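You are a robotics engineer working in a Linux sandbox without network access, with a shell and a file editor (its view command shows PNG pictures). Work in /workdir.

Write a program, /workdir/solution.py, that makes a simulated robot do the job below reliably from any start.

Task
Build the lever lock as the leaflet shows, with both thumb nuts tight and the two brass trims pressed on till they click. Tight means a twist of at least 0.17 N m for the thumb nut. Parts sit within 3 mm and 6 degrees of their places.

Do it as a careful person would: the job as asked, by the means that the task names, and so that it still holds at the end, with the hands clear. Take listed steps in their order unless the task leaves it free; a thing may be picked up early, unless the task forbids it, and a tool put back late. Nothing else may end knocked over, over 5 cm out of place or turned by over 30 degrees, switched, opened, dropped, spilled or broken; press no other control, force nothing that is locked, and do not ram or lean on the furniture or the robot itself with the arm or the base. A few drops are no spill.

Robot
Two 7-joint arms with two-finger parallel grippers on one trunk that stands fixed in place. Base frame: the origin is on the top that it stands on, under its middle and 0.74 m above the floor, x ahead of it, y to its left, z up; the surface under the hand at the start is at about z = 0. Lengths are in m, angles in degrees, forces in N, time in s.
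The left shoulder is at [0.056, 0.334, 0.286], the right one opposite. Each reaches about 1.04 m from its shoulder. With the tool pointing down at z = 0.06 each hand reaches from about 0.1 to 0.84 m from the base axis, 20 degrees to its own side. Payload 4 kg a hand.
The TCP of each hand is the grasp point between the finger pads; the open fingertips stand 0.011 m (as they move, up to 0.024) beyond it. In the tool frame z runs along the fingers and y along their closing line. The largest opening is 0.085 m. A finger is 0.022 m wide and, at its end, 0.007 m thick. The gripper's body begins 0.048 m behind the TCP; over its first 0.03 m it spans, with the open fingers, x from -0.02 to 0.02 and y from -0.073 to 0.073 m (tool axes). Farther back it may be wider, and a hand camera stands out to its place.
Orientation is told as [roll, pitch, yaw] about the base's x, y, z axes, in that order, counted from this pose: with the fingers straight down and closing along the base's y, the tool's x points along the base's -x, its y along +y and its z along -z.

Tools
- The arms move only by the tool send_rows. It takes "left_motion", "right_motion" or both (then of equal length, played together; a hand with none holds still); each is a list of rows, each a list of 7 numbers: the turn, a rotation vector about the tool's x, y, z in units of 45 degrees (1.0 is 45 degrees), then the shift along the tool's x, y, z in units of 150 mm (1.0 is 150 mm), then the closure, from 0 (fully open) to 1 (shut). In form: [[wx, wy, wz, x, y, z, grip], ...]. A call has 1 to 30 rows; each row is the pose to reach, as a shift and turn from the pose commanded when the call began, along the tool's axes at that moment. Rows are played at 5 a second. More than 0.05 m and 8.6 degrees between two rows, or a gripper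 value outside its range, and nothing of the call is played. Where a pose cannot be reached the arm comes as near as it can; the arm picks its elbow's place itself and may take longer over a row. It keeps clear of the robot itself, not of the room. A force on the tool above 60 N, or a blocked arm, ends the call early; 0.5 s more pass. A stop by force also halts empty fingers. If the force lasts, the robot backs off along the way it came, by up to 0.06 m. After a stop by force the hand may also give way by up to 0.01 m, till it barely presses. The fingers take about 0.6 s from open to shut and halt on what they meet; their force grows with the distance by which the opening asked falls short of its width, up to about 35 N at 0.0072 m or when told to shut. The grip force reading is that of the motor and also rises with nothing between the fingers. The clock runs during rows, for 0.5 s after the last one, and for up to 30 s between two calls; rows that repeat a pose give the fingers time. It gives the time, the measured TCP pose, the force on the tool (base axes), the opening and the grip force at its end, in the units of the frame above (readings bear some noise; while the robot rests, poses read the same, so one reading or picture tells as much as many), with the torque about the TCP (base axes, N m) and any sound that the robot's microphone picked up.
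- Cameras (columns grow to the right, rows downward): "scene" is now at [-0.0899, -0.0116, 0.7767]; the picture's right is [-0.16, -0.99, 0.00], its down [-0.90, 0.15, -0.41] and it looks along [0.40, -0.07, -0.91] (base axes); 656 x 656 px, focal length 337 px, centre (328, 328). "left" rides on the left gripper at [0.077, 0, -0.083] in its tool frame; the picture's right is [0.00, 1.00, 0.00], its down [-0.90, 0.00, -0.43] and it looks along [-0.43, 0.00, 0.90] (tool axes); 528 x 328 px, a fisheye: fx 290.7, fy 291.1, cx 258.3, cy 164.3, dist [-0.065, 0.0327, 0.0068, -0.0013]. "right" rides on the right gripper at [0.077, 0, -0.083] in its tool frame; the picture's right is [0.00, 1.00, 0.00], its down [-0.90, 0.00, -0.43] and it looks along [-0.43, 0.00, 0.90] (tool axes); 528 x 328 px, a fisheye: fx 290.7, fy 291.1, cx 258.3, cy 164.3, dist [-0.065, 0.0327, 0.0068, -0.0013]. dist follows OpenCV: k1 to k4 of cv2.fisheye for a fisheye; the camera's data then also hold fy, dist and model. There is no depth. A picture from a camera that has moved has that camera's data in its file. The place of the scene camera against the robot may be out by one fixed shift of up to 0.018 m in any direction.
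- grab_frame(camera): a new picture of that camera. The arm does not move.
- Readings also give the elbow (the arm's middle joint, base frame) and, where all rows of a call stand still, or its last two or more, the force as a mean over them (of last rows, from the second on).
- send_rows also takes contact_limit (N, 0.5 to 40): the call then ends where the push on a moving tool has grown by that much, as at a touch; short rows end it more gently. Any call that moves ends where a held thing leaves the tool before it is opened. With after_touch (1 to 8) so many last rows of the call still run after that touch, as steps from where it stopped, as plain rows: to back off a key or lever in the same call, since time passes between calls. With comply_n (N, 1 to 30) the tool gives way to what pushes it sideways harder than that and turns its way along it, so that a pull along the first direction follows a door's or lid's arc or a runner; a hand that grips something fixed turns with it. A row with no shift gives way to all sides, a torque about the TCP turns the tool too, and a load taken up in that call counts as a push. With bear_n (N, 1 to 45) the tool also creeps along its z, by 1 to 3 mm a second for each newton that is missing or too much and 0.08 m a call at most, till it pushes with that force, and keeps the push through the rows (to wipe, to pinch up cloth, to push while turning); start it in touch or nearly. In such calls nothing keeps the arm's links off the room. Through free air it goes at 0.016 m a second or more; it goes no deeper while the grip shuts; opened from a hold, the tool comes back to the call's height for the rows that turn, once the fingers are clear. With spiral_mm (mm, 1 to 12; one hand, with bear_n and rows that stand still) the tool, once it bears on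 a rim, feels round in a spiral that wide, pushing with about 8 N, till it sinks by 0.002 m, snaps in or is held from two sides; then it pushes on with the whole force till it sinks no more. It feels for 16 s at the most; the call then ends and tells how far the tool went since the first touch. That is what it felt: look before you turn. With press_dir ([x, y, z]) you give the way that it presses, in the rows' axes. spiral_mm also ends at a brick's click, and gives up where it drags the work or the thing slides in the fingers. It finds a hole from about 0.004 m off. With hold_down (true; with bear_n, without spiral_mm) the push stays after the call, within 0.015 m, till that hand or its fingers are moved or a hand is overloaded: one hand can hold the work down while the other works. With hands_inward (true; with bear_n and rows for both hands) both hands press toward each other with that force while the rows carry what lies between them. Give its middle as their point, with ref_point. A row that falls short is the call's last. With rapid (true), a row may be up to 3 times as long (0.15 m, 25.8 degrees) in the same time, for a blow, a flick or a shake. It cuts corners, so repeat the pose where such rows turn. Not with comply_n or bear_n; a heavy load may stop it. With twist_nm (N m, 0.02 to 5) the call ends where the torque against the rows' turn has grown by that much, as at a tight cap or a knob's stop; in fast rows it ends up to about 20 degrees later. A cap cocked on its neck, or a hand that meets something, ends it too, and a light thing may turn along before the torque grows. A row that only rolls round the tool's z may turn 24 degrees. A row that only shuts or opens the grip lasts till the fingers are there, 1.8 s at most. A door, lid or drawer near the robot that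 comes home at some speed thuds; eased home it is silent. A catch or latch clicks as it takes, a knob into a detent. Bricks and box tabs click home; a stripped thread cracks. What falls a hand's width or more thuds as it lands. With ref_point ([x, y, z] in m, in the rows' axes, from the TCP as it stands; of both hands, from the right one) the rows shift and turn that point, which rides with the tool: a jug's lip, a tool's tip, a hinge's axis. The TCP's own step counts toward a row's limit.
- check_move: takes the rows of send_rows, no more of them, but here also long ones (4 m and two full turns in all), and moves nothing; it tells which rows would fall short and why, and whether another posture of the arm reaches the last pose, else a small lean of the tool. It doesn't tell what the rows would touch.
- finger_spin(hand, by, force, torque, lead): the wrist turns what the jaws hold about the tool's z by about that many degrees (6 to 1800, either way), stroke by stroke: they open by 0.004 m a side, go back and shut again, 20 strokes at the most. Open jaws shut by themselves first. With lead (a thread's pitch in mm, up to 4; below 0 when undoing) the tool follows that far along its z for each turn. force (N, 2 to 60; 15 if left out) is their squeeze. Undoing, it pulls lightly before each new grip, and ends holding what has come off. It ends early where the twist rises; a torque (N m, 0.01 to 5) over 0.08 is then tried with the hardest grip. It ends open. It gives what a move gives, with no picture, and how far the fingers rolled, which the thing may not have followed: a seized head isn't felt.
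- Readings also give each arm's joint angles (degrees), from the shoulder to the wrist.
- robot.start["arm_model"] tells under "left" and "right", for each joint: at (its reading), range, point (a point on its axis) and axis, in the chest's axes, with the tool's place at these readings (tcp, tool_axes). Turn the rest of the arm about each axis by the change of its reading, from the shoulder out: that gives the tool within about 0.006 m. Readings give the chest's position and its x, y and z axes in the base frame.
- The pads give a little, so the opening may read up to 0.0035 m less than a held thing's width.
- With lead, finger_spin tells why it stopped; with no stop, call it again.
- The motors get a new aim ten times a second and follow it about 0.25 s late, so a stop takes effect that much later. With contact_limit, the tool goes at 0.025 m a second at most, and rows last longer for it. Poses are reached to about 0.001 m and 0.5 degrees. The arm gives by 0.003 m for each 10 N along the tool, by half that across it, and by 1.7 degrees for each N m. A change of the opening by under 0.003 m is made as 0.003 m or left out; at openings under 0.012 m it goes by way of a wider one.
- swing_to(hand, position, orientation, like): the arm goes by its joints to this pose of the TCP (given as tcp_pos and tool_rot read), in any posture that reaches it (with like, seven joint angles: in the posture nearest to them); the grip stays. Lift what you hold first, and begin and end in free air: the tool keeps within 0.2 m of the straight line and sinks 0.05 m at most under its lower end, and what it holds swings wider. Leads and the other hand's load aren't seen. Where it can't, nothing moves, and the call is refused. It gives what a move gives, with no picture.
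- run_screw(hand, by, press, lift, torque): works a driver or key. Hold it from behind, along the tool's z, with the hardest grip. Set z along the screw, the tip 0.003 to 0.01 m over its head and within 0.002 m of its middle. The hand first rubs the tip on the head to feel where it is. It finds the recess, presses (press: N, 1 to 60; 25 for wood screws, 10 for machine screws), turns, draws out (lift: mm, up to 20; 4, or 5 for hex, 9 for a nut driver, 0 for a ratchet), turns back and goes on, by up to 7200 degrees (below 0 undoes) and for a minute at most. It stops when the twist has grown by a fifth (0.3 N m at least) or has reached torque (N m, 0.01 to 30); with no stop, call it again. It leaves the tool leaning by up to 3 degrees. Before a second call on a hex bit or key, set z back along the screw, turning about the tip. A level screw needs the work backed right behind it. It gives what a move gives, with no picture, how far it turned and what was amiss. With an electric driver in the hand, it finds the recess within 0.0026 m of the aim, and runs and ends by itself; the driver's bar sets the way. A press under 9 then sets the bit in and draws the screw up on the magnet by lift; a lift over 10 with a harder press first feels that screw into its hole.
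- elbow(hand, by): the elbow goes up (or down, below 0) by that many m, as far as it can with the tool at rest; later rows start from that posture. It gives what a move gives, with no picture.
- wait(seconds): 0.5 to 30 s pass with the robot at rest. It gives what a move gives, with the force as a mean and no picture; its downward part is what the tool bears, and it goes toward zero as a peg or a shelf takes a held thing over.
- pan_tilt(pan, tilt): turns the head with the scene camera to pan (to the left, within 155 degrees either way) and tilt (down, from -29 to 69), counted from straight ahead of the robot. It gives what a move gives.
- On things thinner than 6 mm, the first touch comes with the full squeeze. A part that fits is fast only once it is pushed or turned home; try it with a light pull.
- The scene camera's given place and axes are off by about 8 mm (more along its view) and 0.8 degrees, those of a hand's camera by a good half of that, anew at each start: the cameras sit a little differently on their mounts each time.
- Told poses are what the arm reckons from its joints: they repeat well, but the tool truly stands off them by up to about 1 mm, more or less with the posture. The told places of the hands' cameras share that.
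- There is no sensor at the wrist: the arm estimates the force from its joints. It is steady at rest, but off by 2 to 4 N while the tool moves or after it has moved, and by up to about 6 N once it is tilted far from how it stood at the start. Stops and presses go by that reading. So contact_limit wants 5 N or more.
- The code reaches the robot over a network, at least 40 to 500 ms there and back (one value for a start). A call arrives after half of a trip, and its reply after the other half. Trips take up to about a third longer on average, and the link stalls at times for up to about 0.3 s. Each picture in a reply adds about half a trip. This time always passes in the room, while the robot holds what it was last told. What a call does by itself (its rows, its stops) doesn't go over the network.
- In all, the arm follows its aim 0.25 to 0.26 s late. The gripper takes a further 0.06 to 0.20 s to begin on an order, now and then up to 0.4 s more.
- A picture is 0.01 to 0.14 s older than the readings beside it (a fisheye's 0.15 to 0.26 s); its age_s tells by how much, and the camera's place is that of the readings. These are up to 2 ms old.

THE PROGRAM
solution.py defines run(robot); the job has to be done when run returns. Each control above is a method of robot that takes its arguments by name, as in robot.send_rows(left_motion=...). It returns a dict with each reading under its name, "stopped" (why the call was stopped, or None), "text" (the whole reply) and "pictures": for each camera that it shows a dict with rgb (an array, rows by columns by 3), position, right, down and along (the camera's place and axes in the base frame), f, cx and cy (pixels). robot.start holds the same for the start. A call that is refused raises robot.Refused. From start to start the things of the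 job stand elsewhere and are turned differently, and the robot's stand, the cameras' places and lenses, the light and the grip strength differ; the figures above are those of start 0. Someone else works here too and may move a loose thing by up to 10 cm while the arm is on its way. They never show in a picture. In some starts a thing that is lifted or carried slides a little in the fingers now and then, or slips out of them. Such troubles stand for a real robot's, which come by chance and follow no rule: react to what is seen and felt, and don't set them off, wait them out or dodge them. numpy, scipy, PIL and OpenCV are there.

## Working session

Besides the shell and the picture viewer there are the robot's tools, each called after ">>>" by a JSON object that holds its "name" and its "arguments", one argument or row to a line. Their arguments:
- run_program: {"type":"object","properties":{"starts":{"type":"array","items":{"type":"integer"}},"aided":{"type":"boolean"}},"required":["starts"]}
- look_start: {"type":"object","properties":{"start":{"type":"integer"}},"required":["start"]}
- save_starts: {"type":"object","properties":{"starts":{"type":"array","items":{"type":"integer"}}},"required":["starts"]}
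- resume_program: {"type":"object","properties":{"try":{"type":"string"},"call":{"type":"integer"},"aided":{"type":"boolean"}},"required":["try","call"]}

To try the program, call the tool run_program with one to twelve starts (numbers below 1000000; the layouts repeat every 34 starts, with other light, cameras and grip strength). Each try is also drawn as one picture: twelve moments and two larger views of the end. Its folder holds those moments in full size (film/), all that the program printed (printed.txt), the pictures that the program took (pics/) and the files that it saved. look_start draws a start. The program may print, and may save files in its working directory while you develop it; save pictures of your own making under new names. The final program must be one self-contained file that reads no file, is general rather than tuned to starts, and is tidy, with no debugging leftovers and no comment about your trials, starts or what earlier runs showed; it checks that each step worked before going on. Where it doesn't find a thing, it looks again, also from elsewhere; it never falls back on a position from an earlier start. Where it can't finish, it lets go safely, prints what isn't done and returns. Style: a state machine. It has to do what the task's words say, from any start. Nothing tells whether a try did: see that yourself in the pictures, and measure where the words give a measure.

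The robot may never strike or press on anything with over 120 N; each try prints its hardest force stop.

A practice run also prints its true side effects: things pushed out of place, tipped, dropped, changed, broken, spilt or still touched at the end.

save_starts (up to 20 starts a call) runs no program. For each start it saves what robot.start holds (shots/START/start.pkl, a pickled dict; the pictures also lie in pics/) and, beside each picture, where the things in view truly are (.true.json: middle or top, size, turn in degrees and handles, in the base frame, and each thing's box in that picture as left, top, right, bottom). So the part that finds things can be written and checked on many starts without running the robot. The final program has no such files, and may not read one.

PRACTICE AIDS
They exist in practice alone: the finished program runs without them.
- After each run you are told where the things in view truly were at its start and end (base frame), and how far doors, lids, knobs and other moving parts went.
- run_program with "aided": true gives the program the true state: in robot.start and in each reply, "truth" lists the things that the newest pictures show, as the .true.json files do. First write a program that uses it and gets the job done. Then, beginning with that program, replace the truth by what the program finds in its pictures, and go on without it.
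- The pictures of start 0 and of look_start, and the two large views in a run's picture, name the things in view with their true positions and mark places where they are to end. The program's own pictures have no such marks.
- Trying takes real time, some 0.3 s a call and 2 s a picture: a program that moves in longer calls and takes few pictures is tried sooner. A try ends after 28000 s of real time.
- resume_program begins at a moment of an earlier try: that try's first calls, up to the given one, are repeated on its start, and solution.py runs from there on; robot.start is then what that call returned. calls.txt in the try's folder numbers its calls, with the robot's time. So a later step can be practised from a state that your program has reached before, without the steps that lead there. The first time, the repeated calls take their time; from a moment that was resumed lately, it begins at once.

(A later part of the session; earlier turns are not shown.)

View /workdir/v/m.png

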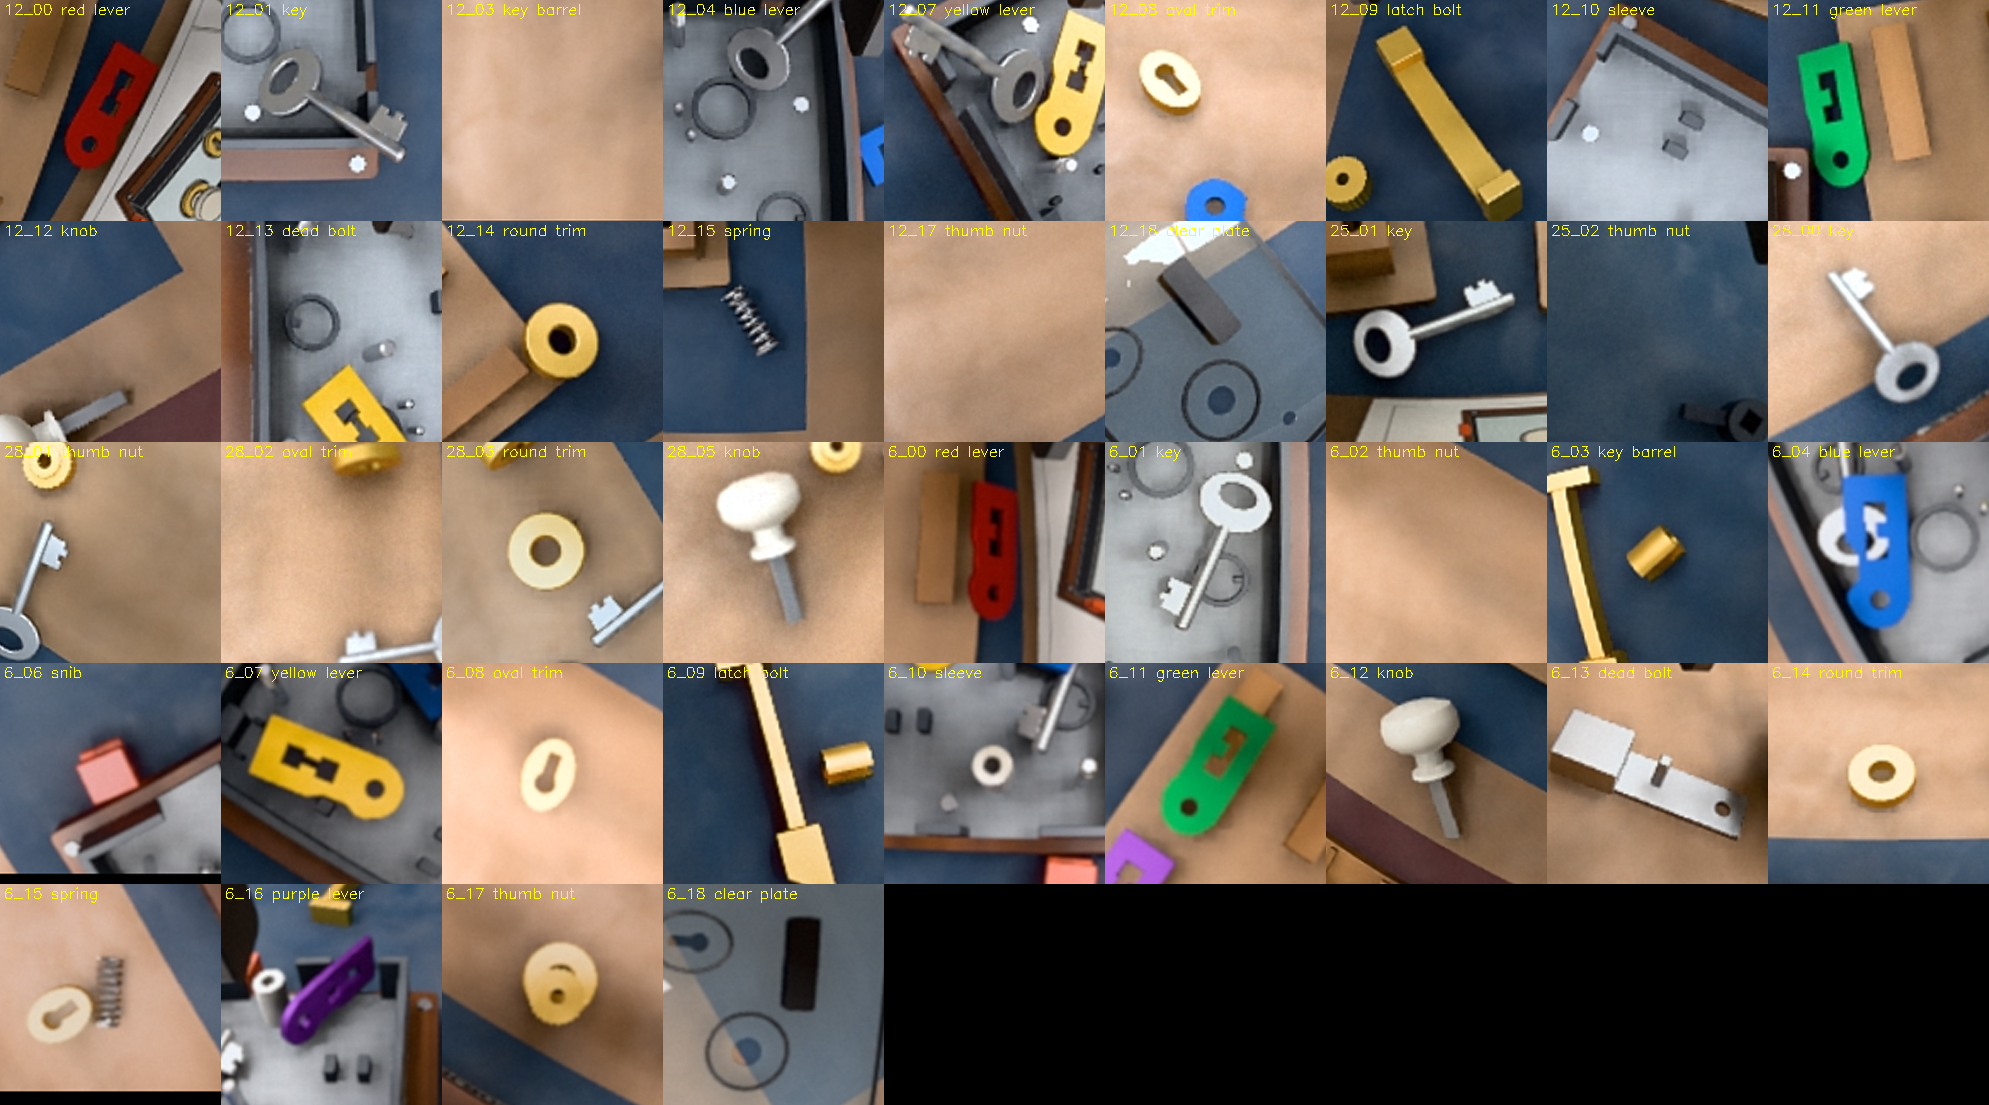

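```bash
cd /workdir && wc -l src/* dev/*.py && cat build.sh l.sh
```

```text
   251 src/10_geometry.py
   103 src/20_shapes.py
   155 src/25_parts.py
   317 src/30_pictures.py
   278 src/40_finding.py
   233 src/50_limb.py
   181 src/60_arm.py
    62 src/65_views.py
   236 src/70_planning.py
   364 src/80_job.py
    34 dev/ba0.py
    79 dev/ba1.py
    51 dev/ba2.py
    40 dev/base0.py
    30 dev/bot.py
    23 dev/cam.py
    27 dev/col0.py
    25 dev/fake.py
    38 dev/fing.py
    28 dev/fing2.py
    10 dev/parts0.py
    62 dev/parts1.py
    18 dev/pk.py
   103 dev/r_dev.py
    81 dev/r_drop.py
    27 dev/r_prof.py
    26 dev/r_survey.py
    21 dev/scene0.py
     7 dev/t_aims.py
    18 dev/t_find.py
    22 dev/t_map.py
    33 dev/t_plan.py
    13 dev/t_survey.py
    73 dev/tools.py
  3069 total
#!/bin/bash
# build.sh [extra dev file] : concatenates src into solution.py
cat /workdir/src/[1-8]*.py "$@" > /workdir/solution.py
python -c "import ast,sys; ast.parse(open('/workdir/solution.py').read())" && wc -l /workdir/solution.py
#!/bin/bash
# l.sh [run dir | n-th latest] : condensed log
d=${1:-$(ls -d /workdir/runs/* | tail -1)}; [ -d "$d" ] || d=$(ls -d /workdir/runs/$1* | tail -1)
echo $d; grep -v -e '>>' -e opened -e '^ *~' $d/log.txt | cut -c1-${W:-220}
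```

```bash
cd /workdir && cat src/10_geometry.py src/20_shapes.py src/25_parts.py
```

```text
import collections
import contextlib
import functools
import heapq
import itertools
import time

import cv2
import numpy as np
from scipy.ndimage import percentile_filter
from scipy.spatial import Delaunay
from scipy.spatial.distance import cdist
from scipy.spatial.transform import Rotation

# ----------------------------------------------------------------------------------------------
# Poses (4 x 4 matrices; lengths in mm, angles in degrees)
# ----------------------------------------------------------------------------------------------

UP = np.array([0.0, 0.0, 1.0])
NO_LOAD = np.zeros((0, 4))


def shift(x=0.0, y=0.0, z=0.0):
    pose = np.eye(4)
    pose[:3, 3] = x, y, z
    return pose


def turn(x=0.0, y=0.0, z=0.0):
    """The pose that turns by this rotation vector."""
    pose = np.eye(4)
    pose[:3, :3] = cv2.Rodrigues(np.radians(np.array([x, y, z], float)))[0]
    return pose


def planar(x, y, z=0.0, yaw=0.0):
    return shift(x, y, z) @ turn(z=yaw)


def nudge(step):
    """The pose of six numbers: a shift, then a rotation vector."""
    return shift(*step[:3]) @ turn(*step[3:])


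def inverse(pose):
    back = np.eye(4)
    back[:3, :3] = pose[:3, :3].T
    back[:3, 3] = -pose[:3, :3].T @ pose[:3, 3]
    return back


def apply(pose, points):
    return np.asarray(points, float) @ pose[:3, :3].T + pose[:3, 3]


def rotation_vector(pose):
    return Rotation.from_matrix(pose[:3, :3]).as_rotvec(degrees=True)


def yaw_of(pose):
    return float(np.degrees(np.arctan2(pose[1, 0] - pose[0, 1], pose[0, 0] + pose[1, 1])))


def tilt_of(pose):
    return float(np.degrees(np.arccos(np.clip(pose[2, 2], -1, 1))))


def level(pose, z=0.0):
    return planar(*pose[:2, 3], z, yaw_of(pose))


def about(pose, yaw):
    """The motion that turns round the upright line through the pose."""
    return planar(*pose[:3, 3], yaw) @ shift(*-pose[:3, 3])


def apart(first, second):
    """The distance and the angle between two poses."""
    change = inverse(first) @ second
    return np.array([length(change[:3, 3]), length(rotation_vector(change))])


def grid(xs, ys, z):
    return np.array(list(itertools.product(xs, ys, [z])), float)


def wrap(angle, period=360.0):
    return (angle + period / 2) % period - period / 2


def length(vectors):
    return np.linalg.norm(vectors, axis=-1)


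def unit(vectors):
    return vectors / (length(vectors)[..., None] + 1e-12)


# ----------------------------------------------------------------------------------------------
# Solids: their edges for fitting to pictures, their volume for hiding and for collisions
# ----------------------------------------------------------------------------------------------

def arc(x, y, radius, start=0.0, end=360.0, radius_y=None):
    whole = end - start == 360
    count = max(3, int(abs(end - start) / 10) + (0 if whole else 1))
    angles = np.radians(np.linspace(start, end, count, endpoint=not whole))
    return np.c_[x + radius * np.cos(angles), y + (radius_y or radius) * np.sin(angles)]


def rectangle(x0, x1, y0, y1):
    return np.array([[x0, y0], [x1, y0], [x1, y1], [x0, y1]], float)


def rounded(x0, x1, y0, y1, radius):
    return np.r_[arc(x1 - radius, y1 - radius, radius, 0, 90), arc(x0 + radius, y1 - radius, radius, 90, 180),
                 arc(x0 + radius, y0 + radius, radius, 180, 270), arc(x1 - radius, y0 + radius, radius, 270, 360)]


def prism(outline, z0, z1, hole=False):
    """A solid is a stack of anticlockwise outlines, and whether it is cut away."""
    outline = np.asarray(outline, float)
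    return [np.c_[outline, np.full(len(outline), z)] for z in (z0, z1)], hole


def block(x0, x1, y0, y1, z0, z1, hole=False):
    return prism(rectangle(x0, x1, y0, y1), z0, z1, hole)


def lathe(x, y, profile, hole=False):
    return [np.c_[arc(x, y, radius), np.full(36, z)] for radius, z in profile], hole


def disc(x, y, radius, z0, z1, hole=False):
    return lathe(x, y, [(radius, z0), (radius, z1)], hole)


class Shape:
    CELL = 0.5

    def __init__(self, *solids, spacing=1.2, pose=np.eye(4), opaque=None):
        """The solids are drawn in axes of their own, which `pose` puts into the shape's.

        Of a see-through shape, only `opaque` hides anything."""
        self.solids, self.drawn, self.opaque = solids, inverse(pose), opaque
        parts = [self._edges(rings, hole, spacing) for rings, hole in solids]
        points, tangents, faces = (np.concatenate(a) for a in zip(*parts))
        self.low, self.high = points.min(0), points.max(0)
        self.points, self.tangents, self.faces = apply(pose, points), tangents @ pose[:3, :3].T, faces @ pose[:3, :3].T
        self.crease = np.sum(faces[:, 0] * faces[:, 1], 1) < 0.8
        self._grid = None

    @staticmethod
    def _edges(rings, hole, spacing):
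        """Points along all edges, with the edge's direction and its two faces' normals."""
        rings = np.array(rings)
        ahead = np.roll(rings, -1, 1)
        sides = unit(np.cross(ahead[1:] - rings[:-1], rings[1:] - ahead[:-1]))
        sides *= -1 if hole else 1
        caps = np.broadcast_to(UP, (1, *rings.shape[1:]))
        bands = np.concatenate([-caps, sides, caps])
        start = np.concatenate([rings, rings[:-1]]).reshape(-1, 3)
        end = np.concatenate([ahead, rings[1:]]).reshape(-1, 3)
        faces = np.stack([np.concatenate([bands[:-1], sides]).reshape(-1, 3),
                          np.concatenate([bands[1:], np.roll(sides, 1, 1)]).reshape(-1, 3)], 1)
        counts = np.maximum(1, np.round(length(end - start) / spacing + 0.013)).astype(int)
        edge = np.repeat(np.arange(len(counts)), counts)
        share = (np.arange(len(edge)) - (np.cumsum(counts) - counts)[edge] + 0.5) / counts[edge]
        return start[edge] + (end - start)[edge] * share[:, None], unit(end - start)[edge], faces[edge]

    @property
    def grid(self):
        """Occupied cells, indexed z, y, x, with a free border."""
        if self._grid is None:
            size = np.ceil((self.high - self.low) / self.CELL).astype(int) + 5
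            grid = np.zeros(size[::-1], np.uint8)
            for rings, hole in self.solids:
                heights = [ring[0, 2] for ring in rings]
                for layer in range(size[2]):
                    z = self.low[2] + (layer - 2) * self.CELL
                    if heights[0] <= z <= heights[-1]:
                        at = np.interp(z, heights, np.arange(len(rings)))
                        k = min(int(at), len(rings) - 2)
                        ring = rings[k] + (rings[k + 1] - rings[k]) * (at - k)
                        cells = ((ring[:, :2] - self.low[:2]) / self.CELL + 2) * 16
                        cv2.fillPoly(grid[layer], [np.round(cells).astype(np.int32)], int(not hole), shift=4)
            cross = cv2.getStructuringElement(cv2.MORPH_CROSS, (3, 3))
            self._grid = np.array([cv2.erode(layer, cross) for layer in grid], bool)
        return self._grid

    def contains(self, points):
        return self._contains(apply(self.drawn, points))

    def _contains(self, points):
        grid = self.grid
        cells = ((points - self.low) / self.CELL + 2.5).astype(int)
        cells = np.clip(cells, 0, np.array(grid.shape[::-1]) - 1)
        return grid[cells[..., 2], cells[..., 1], cells[..., 0]]

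    def hides(self, points, eye):
        """Which points (own axes) this shape hides from the eye."""
        if self.opaque:
            return self.opaque.hides(points, eye)
        points, eye = apply(self.drawn, points), apply(self.drawn, eye)
        way = unit(eye - points)
        with np.errstate(divide="ignore", invalid="ignore"):
            a, b = (self.low - points) / way, (self.high - points) / way
        near = np.maximum(np.nanmax(np.minimum(a, b), 1), 0.9)
        far = np.minimum(np.nanmin(np.maximum(a, b), 1), length(eye - points))
        hidden = np.zeros(len(points), bool)
        hit = np.flatnonzero(near < far)
        if len(hit):
            steps = near[hit, None] + (far - near)[hit, None] * np.linspace(0, 1, 32) ** 1.5
            hidden[hit] = self._contains(points[hit, None] + way[hit, None] * steps[..., None]).any(1)
        return hidden

    def visible(self, eye):
        """Indices of the edge points that show from the eye, and which of them are outlines."""
        facing = np.einsum("nkj,nj->nk", self.faces, eye - self.points) > 0
        outline = facing[:, 0] != facing[:, 1]
        index = np.flatnonzero(outline | (self.crease & facing[:, 0]))
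        index = index[~self.hides(self.points[index], eye)]
        return index, outline[index]


class Assembly:
    """Shapes, each in a pose of its own, that are fitted to a picture as one."""

    def __init__(self, members):
        self.members = members
        self.points = np.concatenate([apply(pose, shape.points) for shape, pose in members])
        self.tangents = np.concatenate([shape.tangents @ pose[:3, :3].T for shape, pose in members])

    def hides(self, points, eye):
        return hidden_by(self.members, points, eye)

    def visible(self, eye):
        found, first = [], 0
        for rank, (shape, pose) in enumerate(self.members):
            index, outline = shape.visible(apply(inverse(pose), eye))
            shown = ~hidden_by(self.members[:rank] + self.members[rank + 1:], self.points[first + index], eye)
            found.append((first + index[shown], outline[shown]))
            first += len(shape.points)
        return tuple(np.concatenate(column) for column in zip(*found))


def hidden_by(things, points, eye):
    hidden = np.zeros(len(points), bool)
    for shape, pose in things:
        back = inverse(pose)
        hidden[~hidden] = shape.hides(apply(back, points[~hidden]), apply(back, eye))
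    return hidden


# ----------------------------------------------------------------------------------------------
# The gripper, in the tool's axes
# ----------------------------------------------------------------------------------------------

WIDE = 85.2
DOWN = turn(y=180)
CAMERA_MOUNT = shift(77, 0, -83) @ turn(y=-25.5) @ turn(z=90)


def tip_depth(opening):
    """How far the fingertips stand beyond the TCP; they swing on links 57.5 mm long."""
    return np.sqrt(57.5 ** 2 - (opening / 2 - 5.7) ** 2) - 33.3


def finger_poses(tool, opening):
    return [tool @ turn(z=side) @ shift(0, opening / 2, tip_depth(opening)) for side in (0, 180)]


# One finger, from the middle of its pad's end, a little larger than life: what it may hide.
FINGER = Shape(block(-12, 12, -0.8, 8.5, -39, 1), block(-9, 9, 8, 14.5, -42, -4),
               block(-21, 21, -8, 35, -62, -37), spacing=5)


# The same finger and the rest of the hand as they are: what they may touch.
FINGER_BODY = Shape(block(-11, 11, 0, 3.7, -38, 0), block(-11, 11, 3.7, 7.5, -38, 0),
                    block(-7.5, 7.5, 7.5, 13.5, -40, -6), block(-19.5, 19.5, -4, 33, -60, -40), spacing=3)
HAND_BODY = Shape(block(-20, 20, -45, 45, -60, -49), block(-20, 20, -8, 8, -60, -49), disc(0, 0, 38, -133, -70),
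                  block(30, 99, -14, 14, -115, -83), block(-56, -30, -17, 17, -121, -83),
                  block(30, 84, -46, 46, -175, -132), spacing=8)


@functools.cache
def hand_points(*openings):
    """Points on the hand, with its fingers at each of these openings."""
    fingers = [apply(pose, FINGER_BODY.points) for opening in openings for pose in finger_poses(np.eye(4), opening)]
    return np.concatenate([HAND_BODY.points, *fingers])


@functools.cache
def hand_corners(opening):
    """The forward corners of the blocks of hand and fingers."""
    finger, body = (np.concatenate([rings[1] for rings, _ in shape.solids if len(rings[1]) == 4])
                    for shape in (FINGER_BODY, HAND_BODY))
    return np.concatenate([body, *(apply(pose, finger) for pose in finger_poses(np.eye(4), opening))])


def open_pads():
    """The rubber and metal layers of both pads with the gripper wide open."""
    half = np.array([(9.45, -28.15), (11, -26.6), (11, 7.6), (7.8, 10.8)])
    outline = np.r_[half, half[::-1] * (-1, 1)]
    layers = [(42.8, 44.45), (44.45, 49.4), (-44.45, -42.8), (-49.4, -44.45)]
    return Shape(*(prism(outline, *layer) for layer in layers), spacing=0.8, pose=turn(x=90))


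PADS = open_pads()
PAD_ROOTS = Shape(block(-13, 8, -55, 55, -36, -26), spacing=5)


# ----------------------------------------------------------------------------------------------
# The lock's case. Its axes: x along the long side, y from the keyhole's wall toward the latch.
# ----------------------------------------------------------------------------------------------

FLOOR, RIM, STUD_TOP, PLATE = 22.5, 46.8, 60.3, 3.9
PIVOT, SPINDLE, KEYHOLE = (-8, -8), (28, -8), (-22, -34)
STUDS = (-56, -40), (60, 12)


def pin(x, y, radius, top):
    return lathe(x, y, [(radius, FLOOR), (radius, top - 1.5), (radius - 1, top)])


def ring(x, y, inner, outer, z0, z1):
    return disc(x, y, outer, z0, z1), disc(x, y, inner, z0, z1, hole=True)


def keyhole(radius, slot, reach):
    start = np.degrees(np.arcsin(slot / radius))
    return np.r_[arc(0, 0, radius, start - 90, 270 - start), [(-slot, -reach), (slot, -reach)]]


CASE = Shape(
    prism(rounded(-86, 86, -74, 74, 3), 0.6, 17.8),
    block(-80, 80, -60, 60, 17.8, FLOOR),
    prism([(-80, -60), (80, -60), (80, -38.1), (76.15, -38.1), (76.15, -56.15), (-76.15, -56.15),
           (-76.15, -22.9), (-80, -22.9)], FLOOR, RIM),
    prism([(80, -26), (80, 60), (-80, 60), (-80, 46), (-76.15, 46), (-76.15, 56.15), (76.15, 56.15),
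           (76.15, -26)], FLOOR, RIM),
    block(-80, -76.15, 7, 24.1, FLOOR, RIM),
    *ring(*SPINDLE, 11.4, 14.5, FLOOR, 25.5), *ring(*KEYHOLE, 9.35, 12.3, FLOOR, 25.1),
    block(-23.45, -20.55, -43.3, -39.05, FLOOR, 25.1),
    pin(*PIVOT, 3.45, 47), pin(14.35, 6.8, 2, 34), pin(26.05, 12, 2, 34),
    *(pin(x, y, 3.05, STUD_TOP) for x, y in STUDS),
    block(-35.8, -26.2, 39.8, 45, FLOOR, 30.5), block(-35.8, -26.2, 25.2, 30.3, FLOOR, 30.5),
    block(15.2, 21.3, 39.9, 45.8, FLOOR, 30.6), block(30.7, 33.4, 29.2, 40.8, FLOOR, 25.7),
    block(66.8, 76.15, 27.2, 42.8, FLOOR, 35.4),
    *(block(x - 2.2, x + 2.2, y - 1.3, y + 1.3, FLOOR, 28) for x in (37.5, 62.6) for y in (26.7, 43.5)),
    *(disc(x, y, 3.35, 17.8, 19.3) for x in (-76.45, 76.45) for y in (-67.2, 67.2)),
    disc(30, -44.1, 3.35, FLOOR, 23.7), disc(-66.2, 15.9, 3.35, FLOOR, 23.7),
    spacing=1.5)
CASE_OUTLINE = Shape(block(-86, 86, -74, 74, 0, 17.8), block(-80, 80, -60, 60, 17.8, RIM),
                     block(-76, 76, -56, 56, FLOOR, RIM, hole=True), spacing=5)


# ----------------------------------------------------------------------------------------------
# The kit's parts, each in axes of its own with z up as it sits in the lock
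# ----------------------------------------------------------------------------------------------

class Kind:
    """A kind of part.

    `twins` are the turns that leave the part looking the same; `rests` are its attitudes on the bench, the
    usual one first; `drop` is how far over its seat it is let go, where the fingers cannot follow it down;
    if it meets something more than `slack` above that, it has not gone in."""

    def __init__(self, name, colour, shape, grips, turns=1, flip=None, rests=(), drop=0.0, slack=1.5):
        self.name, self.colour, self.shape, self.grips, self.turns = name, colour, shape, grips, turns
        self.drop, self.slack = drop, slack
        self.middle = (shape.points.min(0) + shape.points.max(0)) / 2
        self.radius = float(length(shape.points - self.middle).max())
        self.twins = [turn(z=360 / turns * k) for k in range(turns)]
        if flip:
            over = shift(z=self.middle[2]) @ turn(*flip) @ shift(z=-self.middle[2])
            self.twins += [over @ twin for twin in self.twins]
        self.rests = [self.resting(attitude) for attitude in (np.eye(4), *rests)]

    def resting(self, attitude):
        """The pose in this attitude with the middle over the origin and the lowest point at z = 0."""
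        x, y, _ = apply(attitude, self.middle)
        return shift(-x, -y, -apply(attitude, self.shape.points)[:, 2].min()) @ attitude


# A point that the pads must cover, how far past it they may reach, their closing direction and the part's width there.
Grip = collections.namedtuple("Grip", "point depth yaw width cost", defaults=[0.0])


def lever(name, notch, gate):
    outline = np.r_[[(-50.9, 12.9), (-50.9, -12.9), (-25, -12.9), (-19, notch), (-9, notch), (-3.5, -12.9), (0, -12.9)],
                    arc(0, 0, 12, -70, 70), [(0, 12.9)]]
    window = [(-40, -4.3), (-32, -4.3), (-32, gate - 2), (-25, gate - 2), (-25, -4.3), (-17, -4.3),
              (-17, 4.3), (-25, 4.3), (-25, gate + 2), (-32, gate + 2), (-32, 4.3), (-40, 4.3)]
    shape = Shape(prism(outline, 0, LEVER), disc(0, 0, 3.95, 0, LEVER, hole=True), prism(window, 0, LEVER, hole=True))
    return Kind(f"{name} lever", name, shape, [Grip((-36, 0, LEVER), 7, 90, 26)], rests=[turn(x=180)], drop=2.5, slack=1.2)


LEVER = 4.0
ROUND = 24
ON_SIDE = [turn(x=90), turn(x=-90)]
LEVERS = [lever("red", -11.2, 1.4), lever("blue", -8.1, -2.05), lever("yellow", -10.1, 0.4),
          lever("green", -11.8, 2.25), lever("purple", -8.8, -0.75)]
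SPRING = Kind(
    "spring", "coil", Shape(disc(0, 0, 6.4, -16, 16), pose=shift(z=6.4) @ turn(y=90)),
    [Grip((x, 0, 6.4), 5.6, 90, 12.8, abs(x) / 8) for x in (0, 2, -2, 10, -10)] + [Grip((0, 0, 6.4), 5.4, 0, 32, 3)],
    turns=2, drop=3, slack=2.5)
LATCH = Kind(
    "latch bolt", "brass",
    Shape(prism([(-63.4, 9.9), (-51.1, -9.9), (-30.4, -9.9), (-30.4, 9.9)], 0, 17.9),
          block(-30.4, 53.9, -3.9, 3.9, 0, 15.8), block(53.9, 61.9, -17.7, 9.8, 0, 15.8)),
    [Grip((x, 0, 15.8), 13.8, 90, 8, abs(x + 4) / 20) for x in (-6, 8, 22)] + [Grip((-40, 0, 17.9), 15, 90, 19.8, 4)],
    rests=[turn(x=180)])
SNIB = Kind(
    "snib", "orange",
    Shape(block(-16.8, -2.7, -8.9, 8.9, 0, 20), block(-2.7, 2.7, -5, 5, 0, 20), block(2.7, 11.1, -10.8, 10.8, 0, 20)),
    [Grip((-2.85, 0, 20), 16, 0, 28), Grip((6, 0, 20), 16, 90, 21.6, 3)], flip=(180, 0, 0), rests=ON_SIDE)
FOLLOWER = Kind(
    "follower", "black",
    Shape(disc(0, 0, 10.9, 0, 22), block(-4.5, 4.5, -4.5, 4.5, 0, 22, hole=True),
          prism(apply(turn(z=114), np.c_[rectangle(10.3, 31, -3.45, 3.45), np.zeros(4)])[:, :2], 6.4, 16.2)),
    [Grip((0, 0, 22), 16, yaw, 21.8, abs(yaw - 24) / 40) for yaw in (24, 4, 44, -16, 64)],
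    rests=[turn(x=180)])
DEAD_BOLT = Kind(
    "dead bolt", "steel",
    Shape(block(-87, -54, -13.9, 13.9, 0, 17.6), block(-54, 12.2, -12, 12, 0, 3.8), disc(0, 0, 3.85, 0, 3.8, hole=True),
          block(-37.9, -33.2, -2.8, 2.8, 3.8, 24.8)),
    [Grip((x, 0, 17.6), 14.6, 90, 28, cost) for x, cost in ((-56, 0), (-70, 1), (-85, 2))]
    + [Grip((-35.5, 0, 24.8), 12, yaw, 5, 4) for yaw in (0, 90)])
SLEEVE = Kind(
    "sleeve", "white", Shape(*ring(0, 0, 3.5, 7.15, 0, 24.7)),
    [Grip((0, 0, 24.7), 16.7, 90, 14.3), Grip((0, 0, 16), 5, 90, 14.3, 1.5)],
    turns=ROUND, flip=(180, 0, 0), rests=[turn(y=90)], drop=10, slack=4)
BARREL = Kind(
    "key barrel", "brass",
    Shape(prism(np.r_[arc(0, 0, 8.9, -75.4, 255.4), arc(0, 0, 4, 235.8, -55.8)], 0, 22)),
    [Grip((0, 0, 22), 16, yaw, 17.8, abs(yaw) / 40) for yaw in (0, 20, -20, 40, -40)],
    flip=(0, 180, 0))
HANDLE = block(-36, 5.2, 5.2, 19, PLATE, 16.5)
COVER = Kind(
    "clear plate", None,
    Shape(block(-79.4, 79.4, -59.4, 59.4, 0, PLATE), block(-76.4, 76.4, -56.4, 56.4, PLATE - 0.01, PLATE, hole=True),
          HANDLE, *ring(*SPINDLE, 17.4, 19.7, PLATE, 4.5),
          prism(arc(-22, -38.1, 14.5, radius_y=19.55), PLATE, 4.5),
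          prism(arc(-22, -38.1, 12.55, radius_y=17.6), PLATE, 4.5, hole=True),
          disc(*SPINDLE, 6.85, PLATE - 0.01, PLATE, hole=True),
          *(disc(x, y, 3.46, PLATE - 0.01, PLATE, hole=True) for x, y in STUDS), spacing=2, opaque=Shape(HANDLE)),
    [Grip((-6, 12.1, 16.5), 11.5, 90, 13.8), Grip((-15.4, 12.1, 16.5), 11.5, 0, 41.2, 2)])
NUT = Kind(
    "thumb nut", "brass", Shape(disc(0, 0, 9, 0, 3), disc(0, 0, 11.6, 3, 13), disc(0, 0, 3.2, 0, 13, hole=True)),
    [Grip((0, 0, 13), 10.5, 90, 23.4)], turns=ROUND, slack=9)
ROUND_TRIM = Kind(
    "round trim", "brass", Shape(*ring(0, 0, 6.8, 16.4, 0, 7.7)), [Grip((0, 0, 7.7), 6.7, 90, 33)], turns=ROUND, slack=3)
OVAL_TRIM = Kind(
    "oval trim", "brass",
    Shape(prism(arc(0, -4.05, 12, radius_y=17), 0, 7.7), prism(keyhole(4.45, 2.8, 13.9), 0, 7.7, hole=True)),
    [Grip((0, -4.05, 7.7), 6.7, 0, 24), Grip((0, -4.05, 7.7), 6.7, 90, 34, 3)], slack=3)
KEY = Kind(
    "key", "steel",
    Shape(prism(arc(0, 59.1, 15.8, radius_y=12.7), -2.4, 2.4), prism(arc(0, 61.7, 8, radius_y=5.7), -2.4, 2.4, hole=True),
          block(-3.2, 3.2, 0, 46.6, -2.2, 2.2), block(-13, -3.2, 1, 21, -1.8, 1.8), pose=turn(z=90) @ turn(x=90)),
    [Grip((0, 0, 54), 6, 0, 4.8), Grip((0, 0, 59.1), 5, 90, 31.6, 3)], rests=[turn(y=90), turn(y=-90)], slack=4)
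KNOB_SPINDLE = Shape(block(-3.5, 3.5, -3.5, 3.5, 0, 34.6), spacing=0.6)
KNOB_HEAD = Shape(lathe(0, 0, [(10, 34.6), (10, 37.5), (6.3, 39), (6.3, 46.8), (13.5, 49.8), (17.2, 53.8), (18.1, 58.8),
                               (17, 63.8), (14, 66.8), (9, 68)]))
KNOB = Kind(
    "knob", "white", Shape(*KNOB_SPINDLE.solids, *KNOB_HEAD.solids),
    [Grip((0, 0, 58.8), 8.8, yaw, 36, abs(yaw - 45) / 60) for yaw in range(0, 90, 15)] + [Grip((0, 0, 22), 5, 90, 7, 2)],
    turns=4, rests=[turn(y=76), turn(y=180)], slack=4)

TRIMS = [OVAL_TRIM, ROUND_TRIM]
PITCH = 1.0
TIGHT = 0.2

BOARD = 8.0
LEVER_BOARD = Kind(
    "lever board", None,
    Shape(block(-137, 137, -50, 50, 0, BOARD),
          *(block(x - 28, x + 28, y - 8, y + 8, BOARD, 16) for x, y in ((-94, -28), (0, -28), (94, -28), (-94, 28), (0, 28))),
          *(disc(x, y, 1.8, BOARD, 14) for x in (82, 106) for y in (20, 36)), spacing=4), [])
KEY_BOARD = Kind(
    "key board", None,
    Shape(block(-30, 91, -83, 28, 0, BOARD), block(-14, 14, -17.5, 14.5, BOARD, 33),
          block(47, 75, -14, 14, BOARD, 33), block(57, 65, -4, 4, BOARD, 33, hole=True),
          disc(0, -61, 2.8, BOARD, 18), disc(61, -61, 2.8, BOARD, 18), spacing=2.5), [])
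BOARDS = [LEVER_BOARD, KEY_BOARD]
KEY_STAND = shift(z=BOARD)


# ----------------------------------------------------------------------------------------------
# The leaflet: the parts in their order, with their places in the case's axes
# ----------------------------------------------------------------------------------------------

LID = RIM + PLATE
STEPS = [
    (SPRING, planar(50.1, 35, FLOOR)),
    (LATCH, planar(-32, 35, FLOOR)),
    (SNIB, planar(78, -32, FLOOR)),
    (FOLLOWER, planar(*SPINDLE, FLOOR)),
    (DEAD_BOLT, planar(*PIVOT, FLOOR)),
    *((kind, planar(*PIVOT, FLOOR + 3.8 + LEVER * layer)) for layer, kind in enumerate(LEVERS)),
    *((SLEEVE, planar(*stud, FLOOR)) for stud in STUDS),
    (BARREL, planar(*KEYHOLE, FLOOR)),
    (COVER, planar(0, 0, RIM)),
    *((NUT, planar(*stud, LID)) for stud in STUDS),
    (OVAL_TRIM, planar(*KEYHOLE, LID)),
    (ROUND_TRIM, planar(*SPINDLE, LID)),
    (KEY, planar(*KEYHOLE, FLOOR)),
    (KNOB, planar(*SPINDLE, FLOOR + 3)),
]
```

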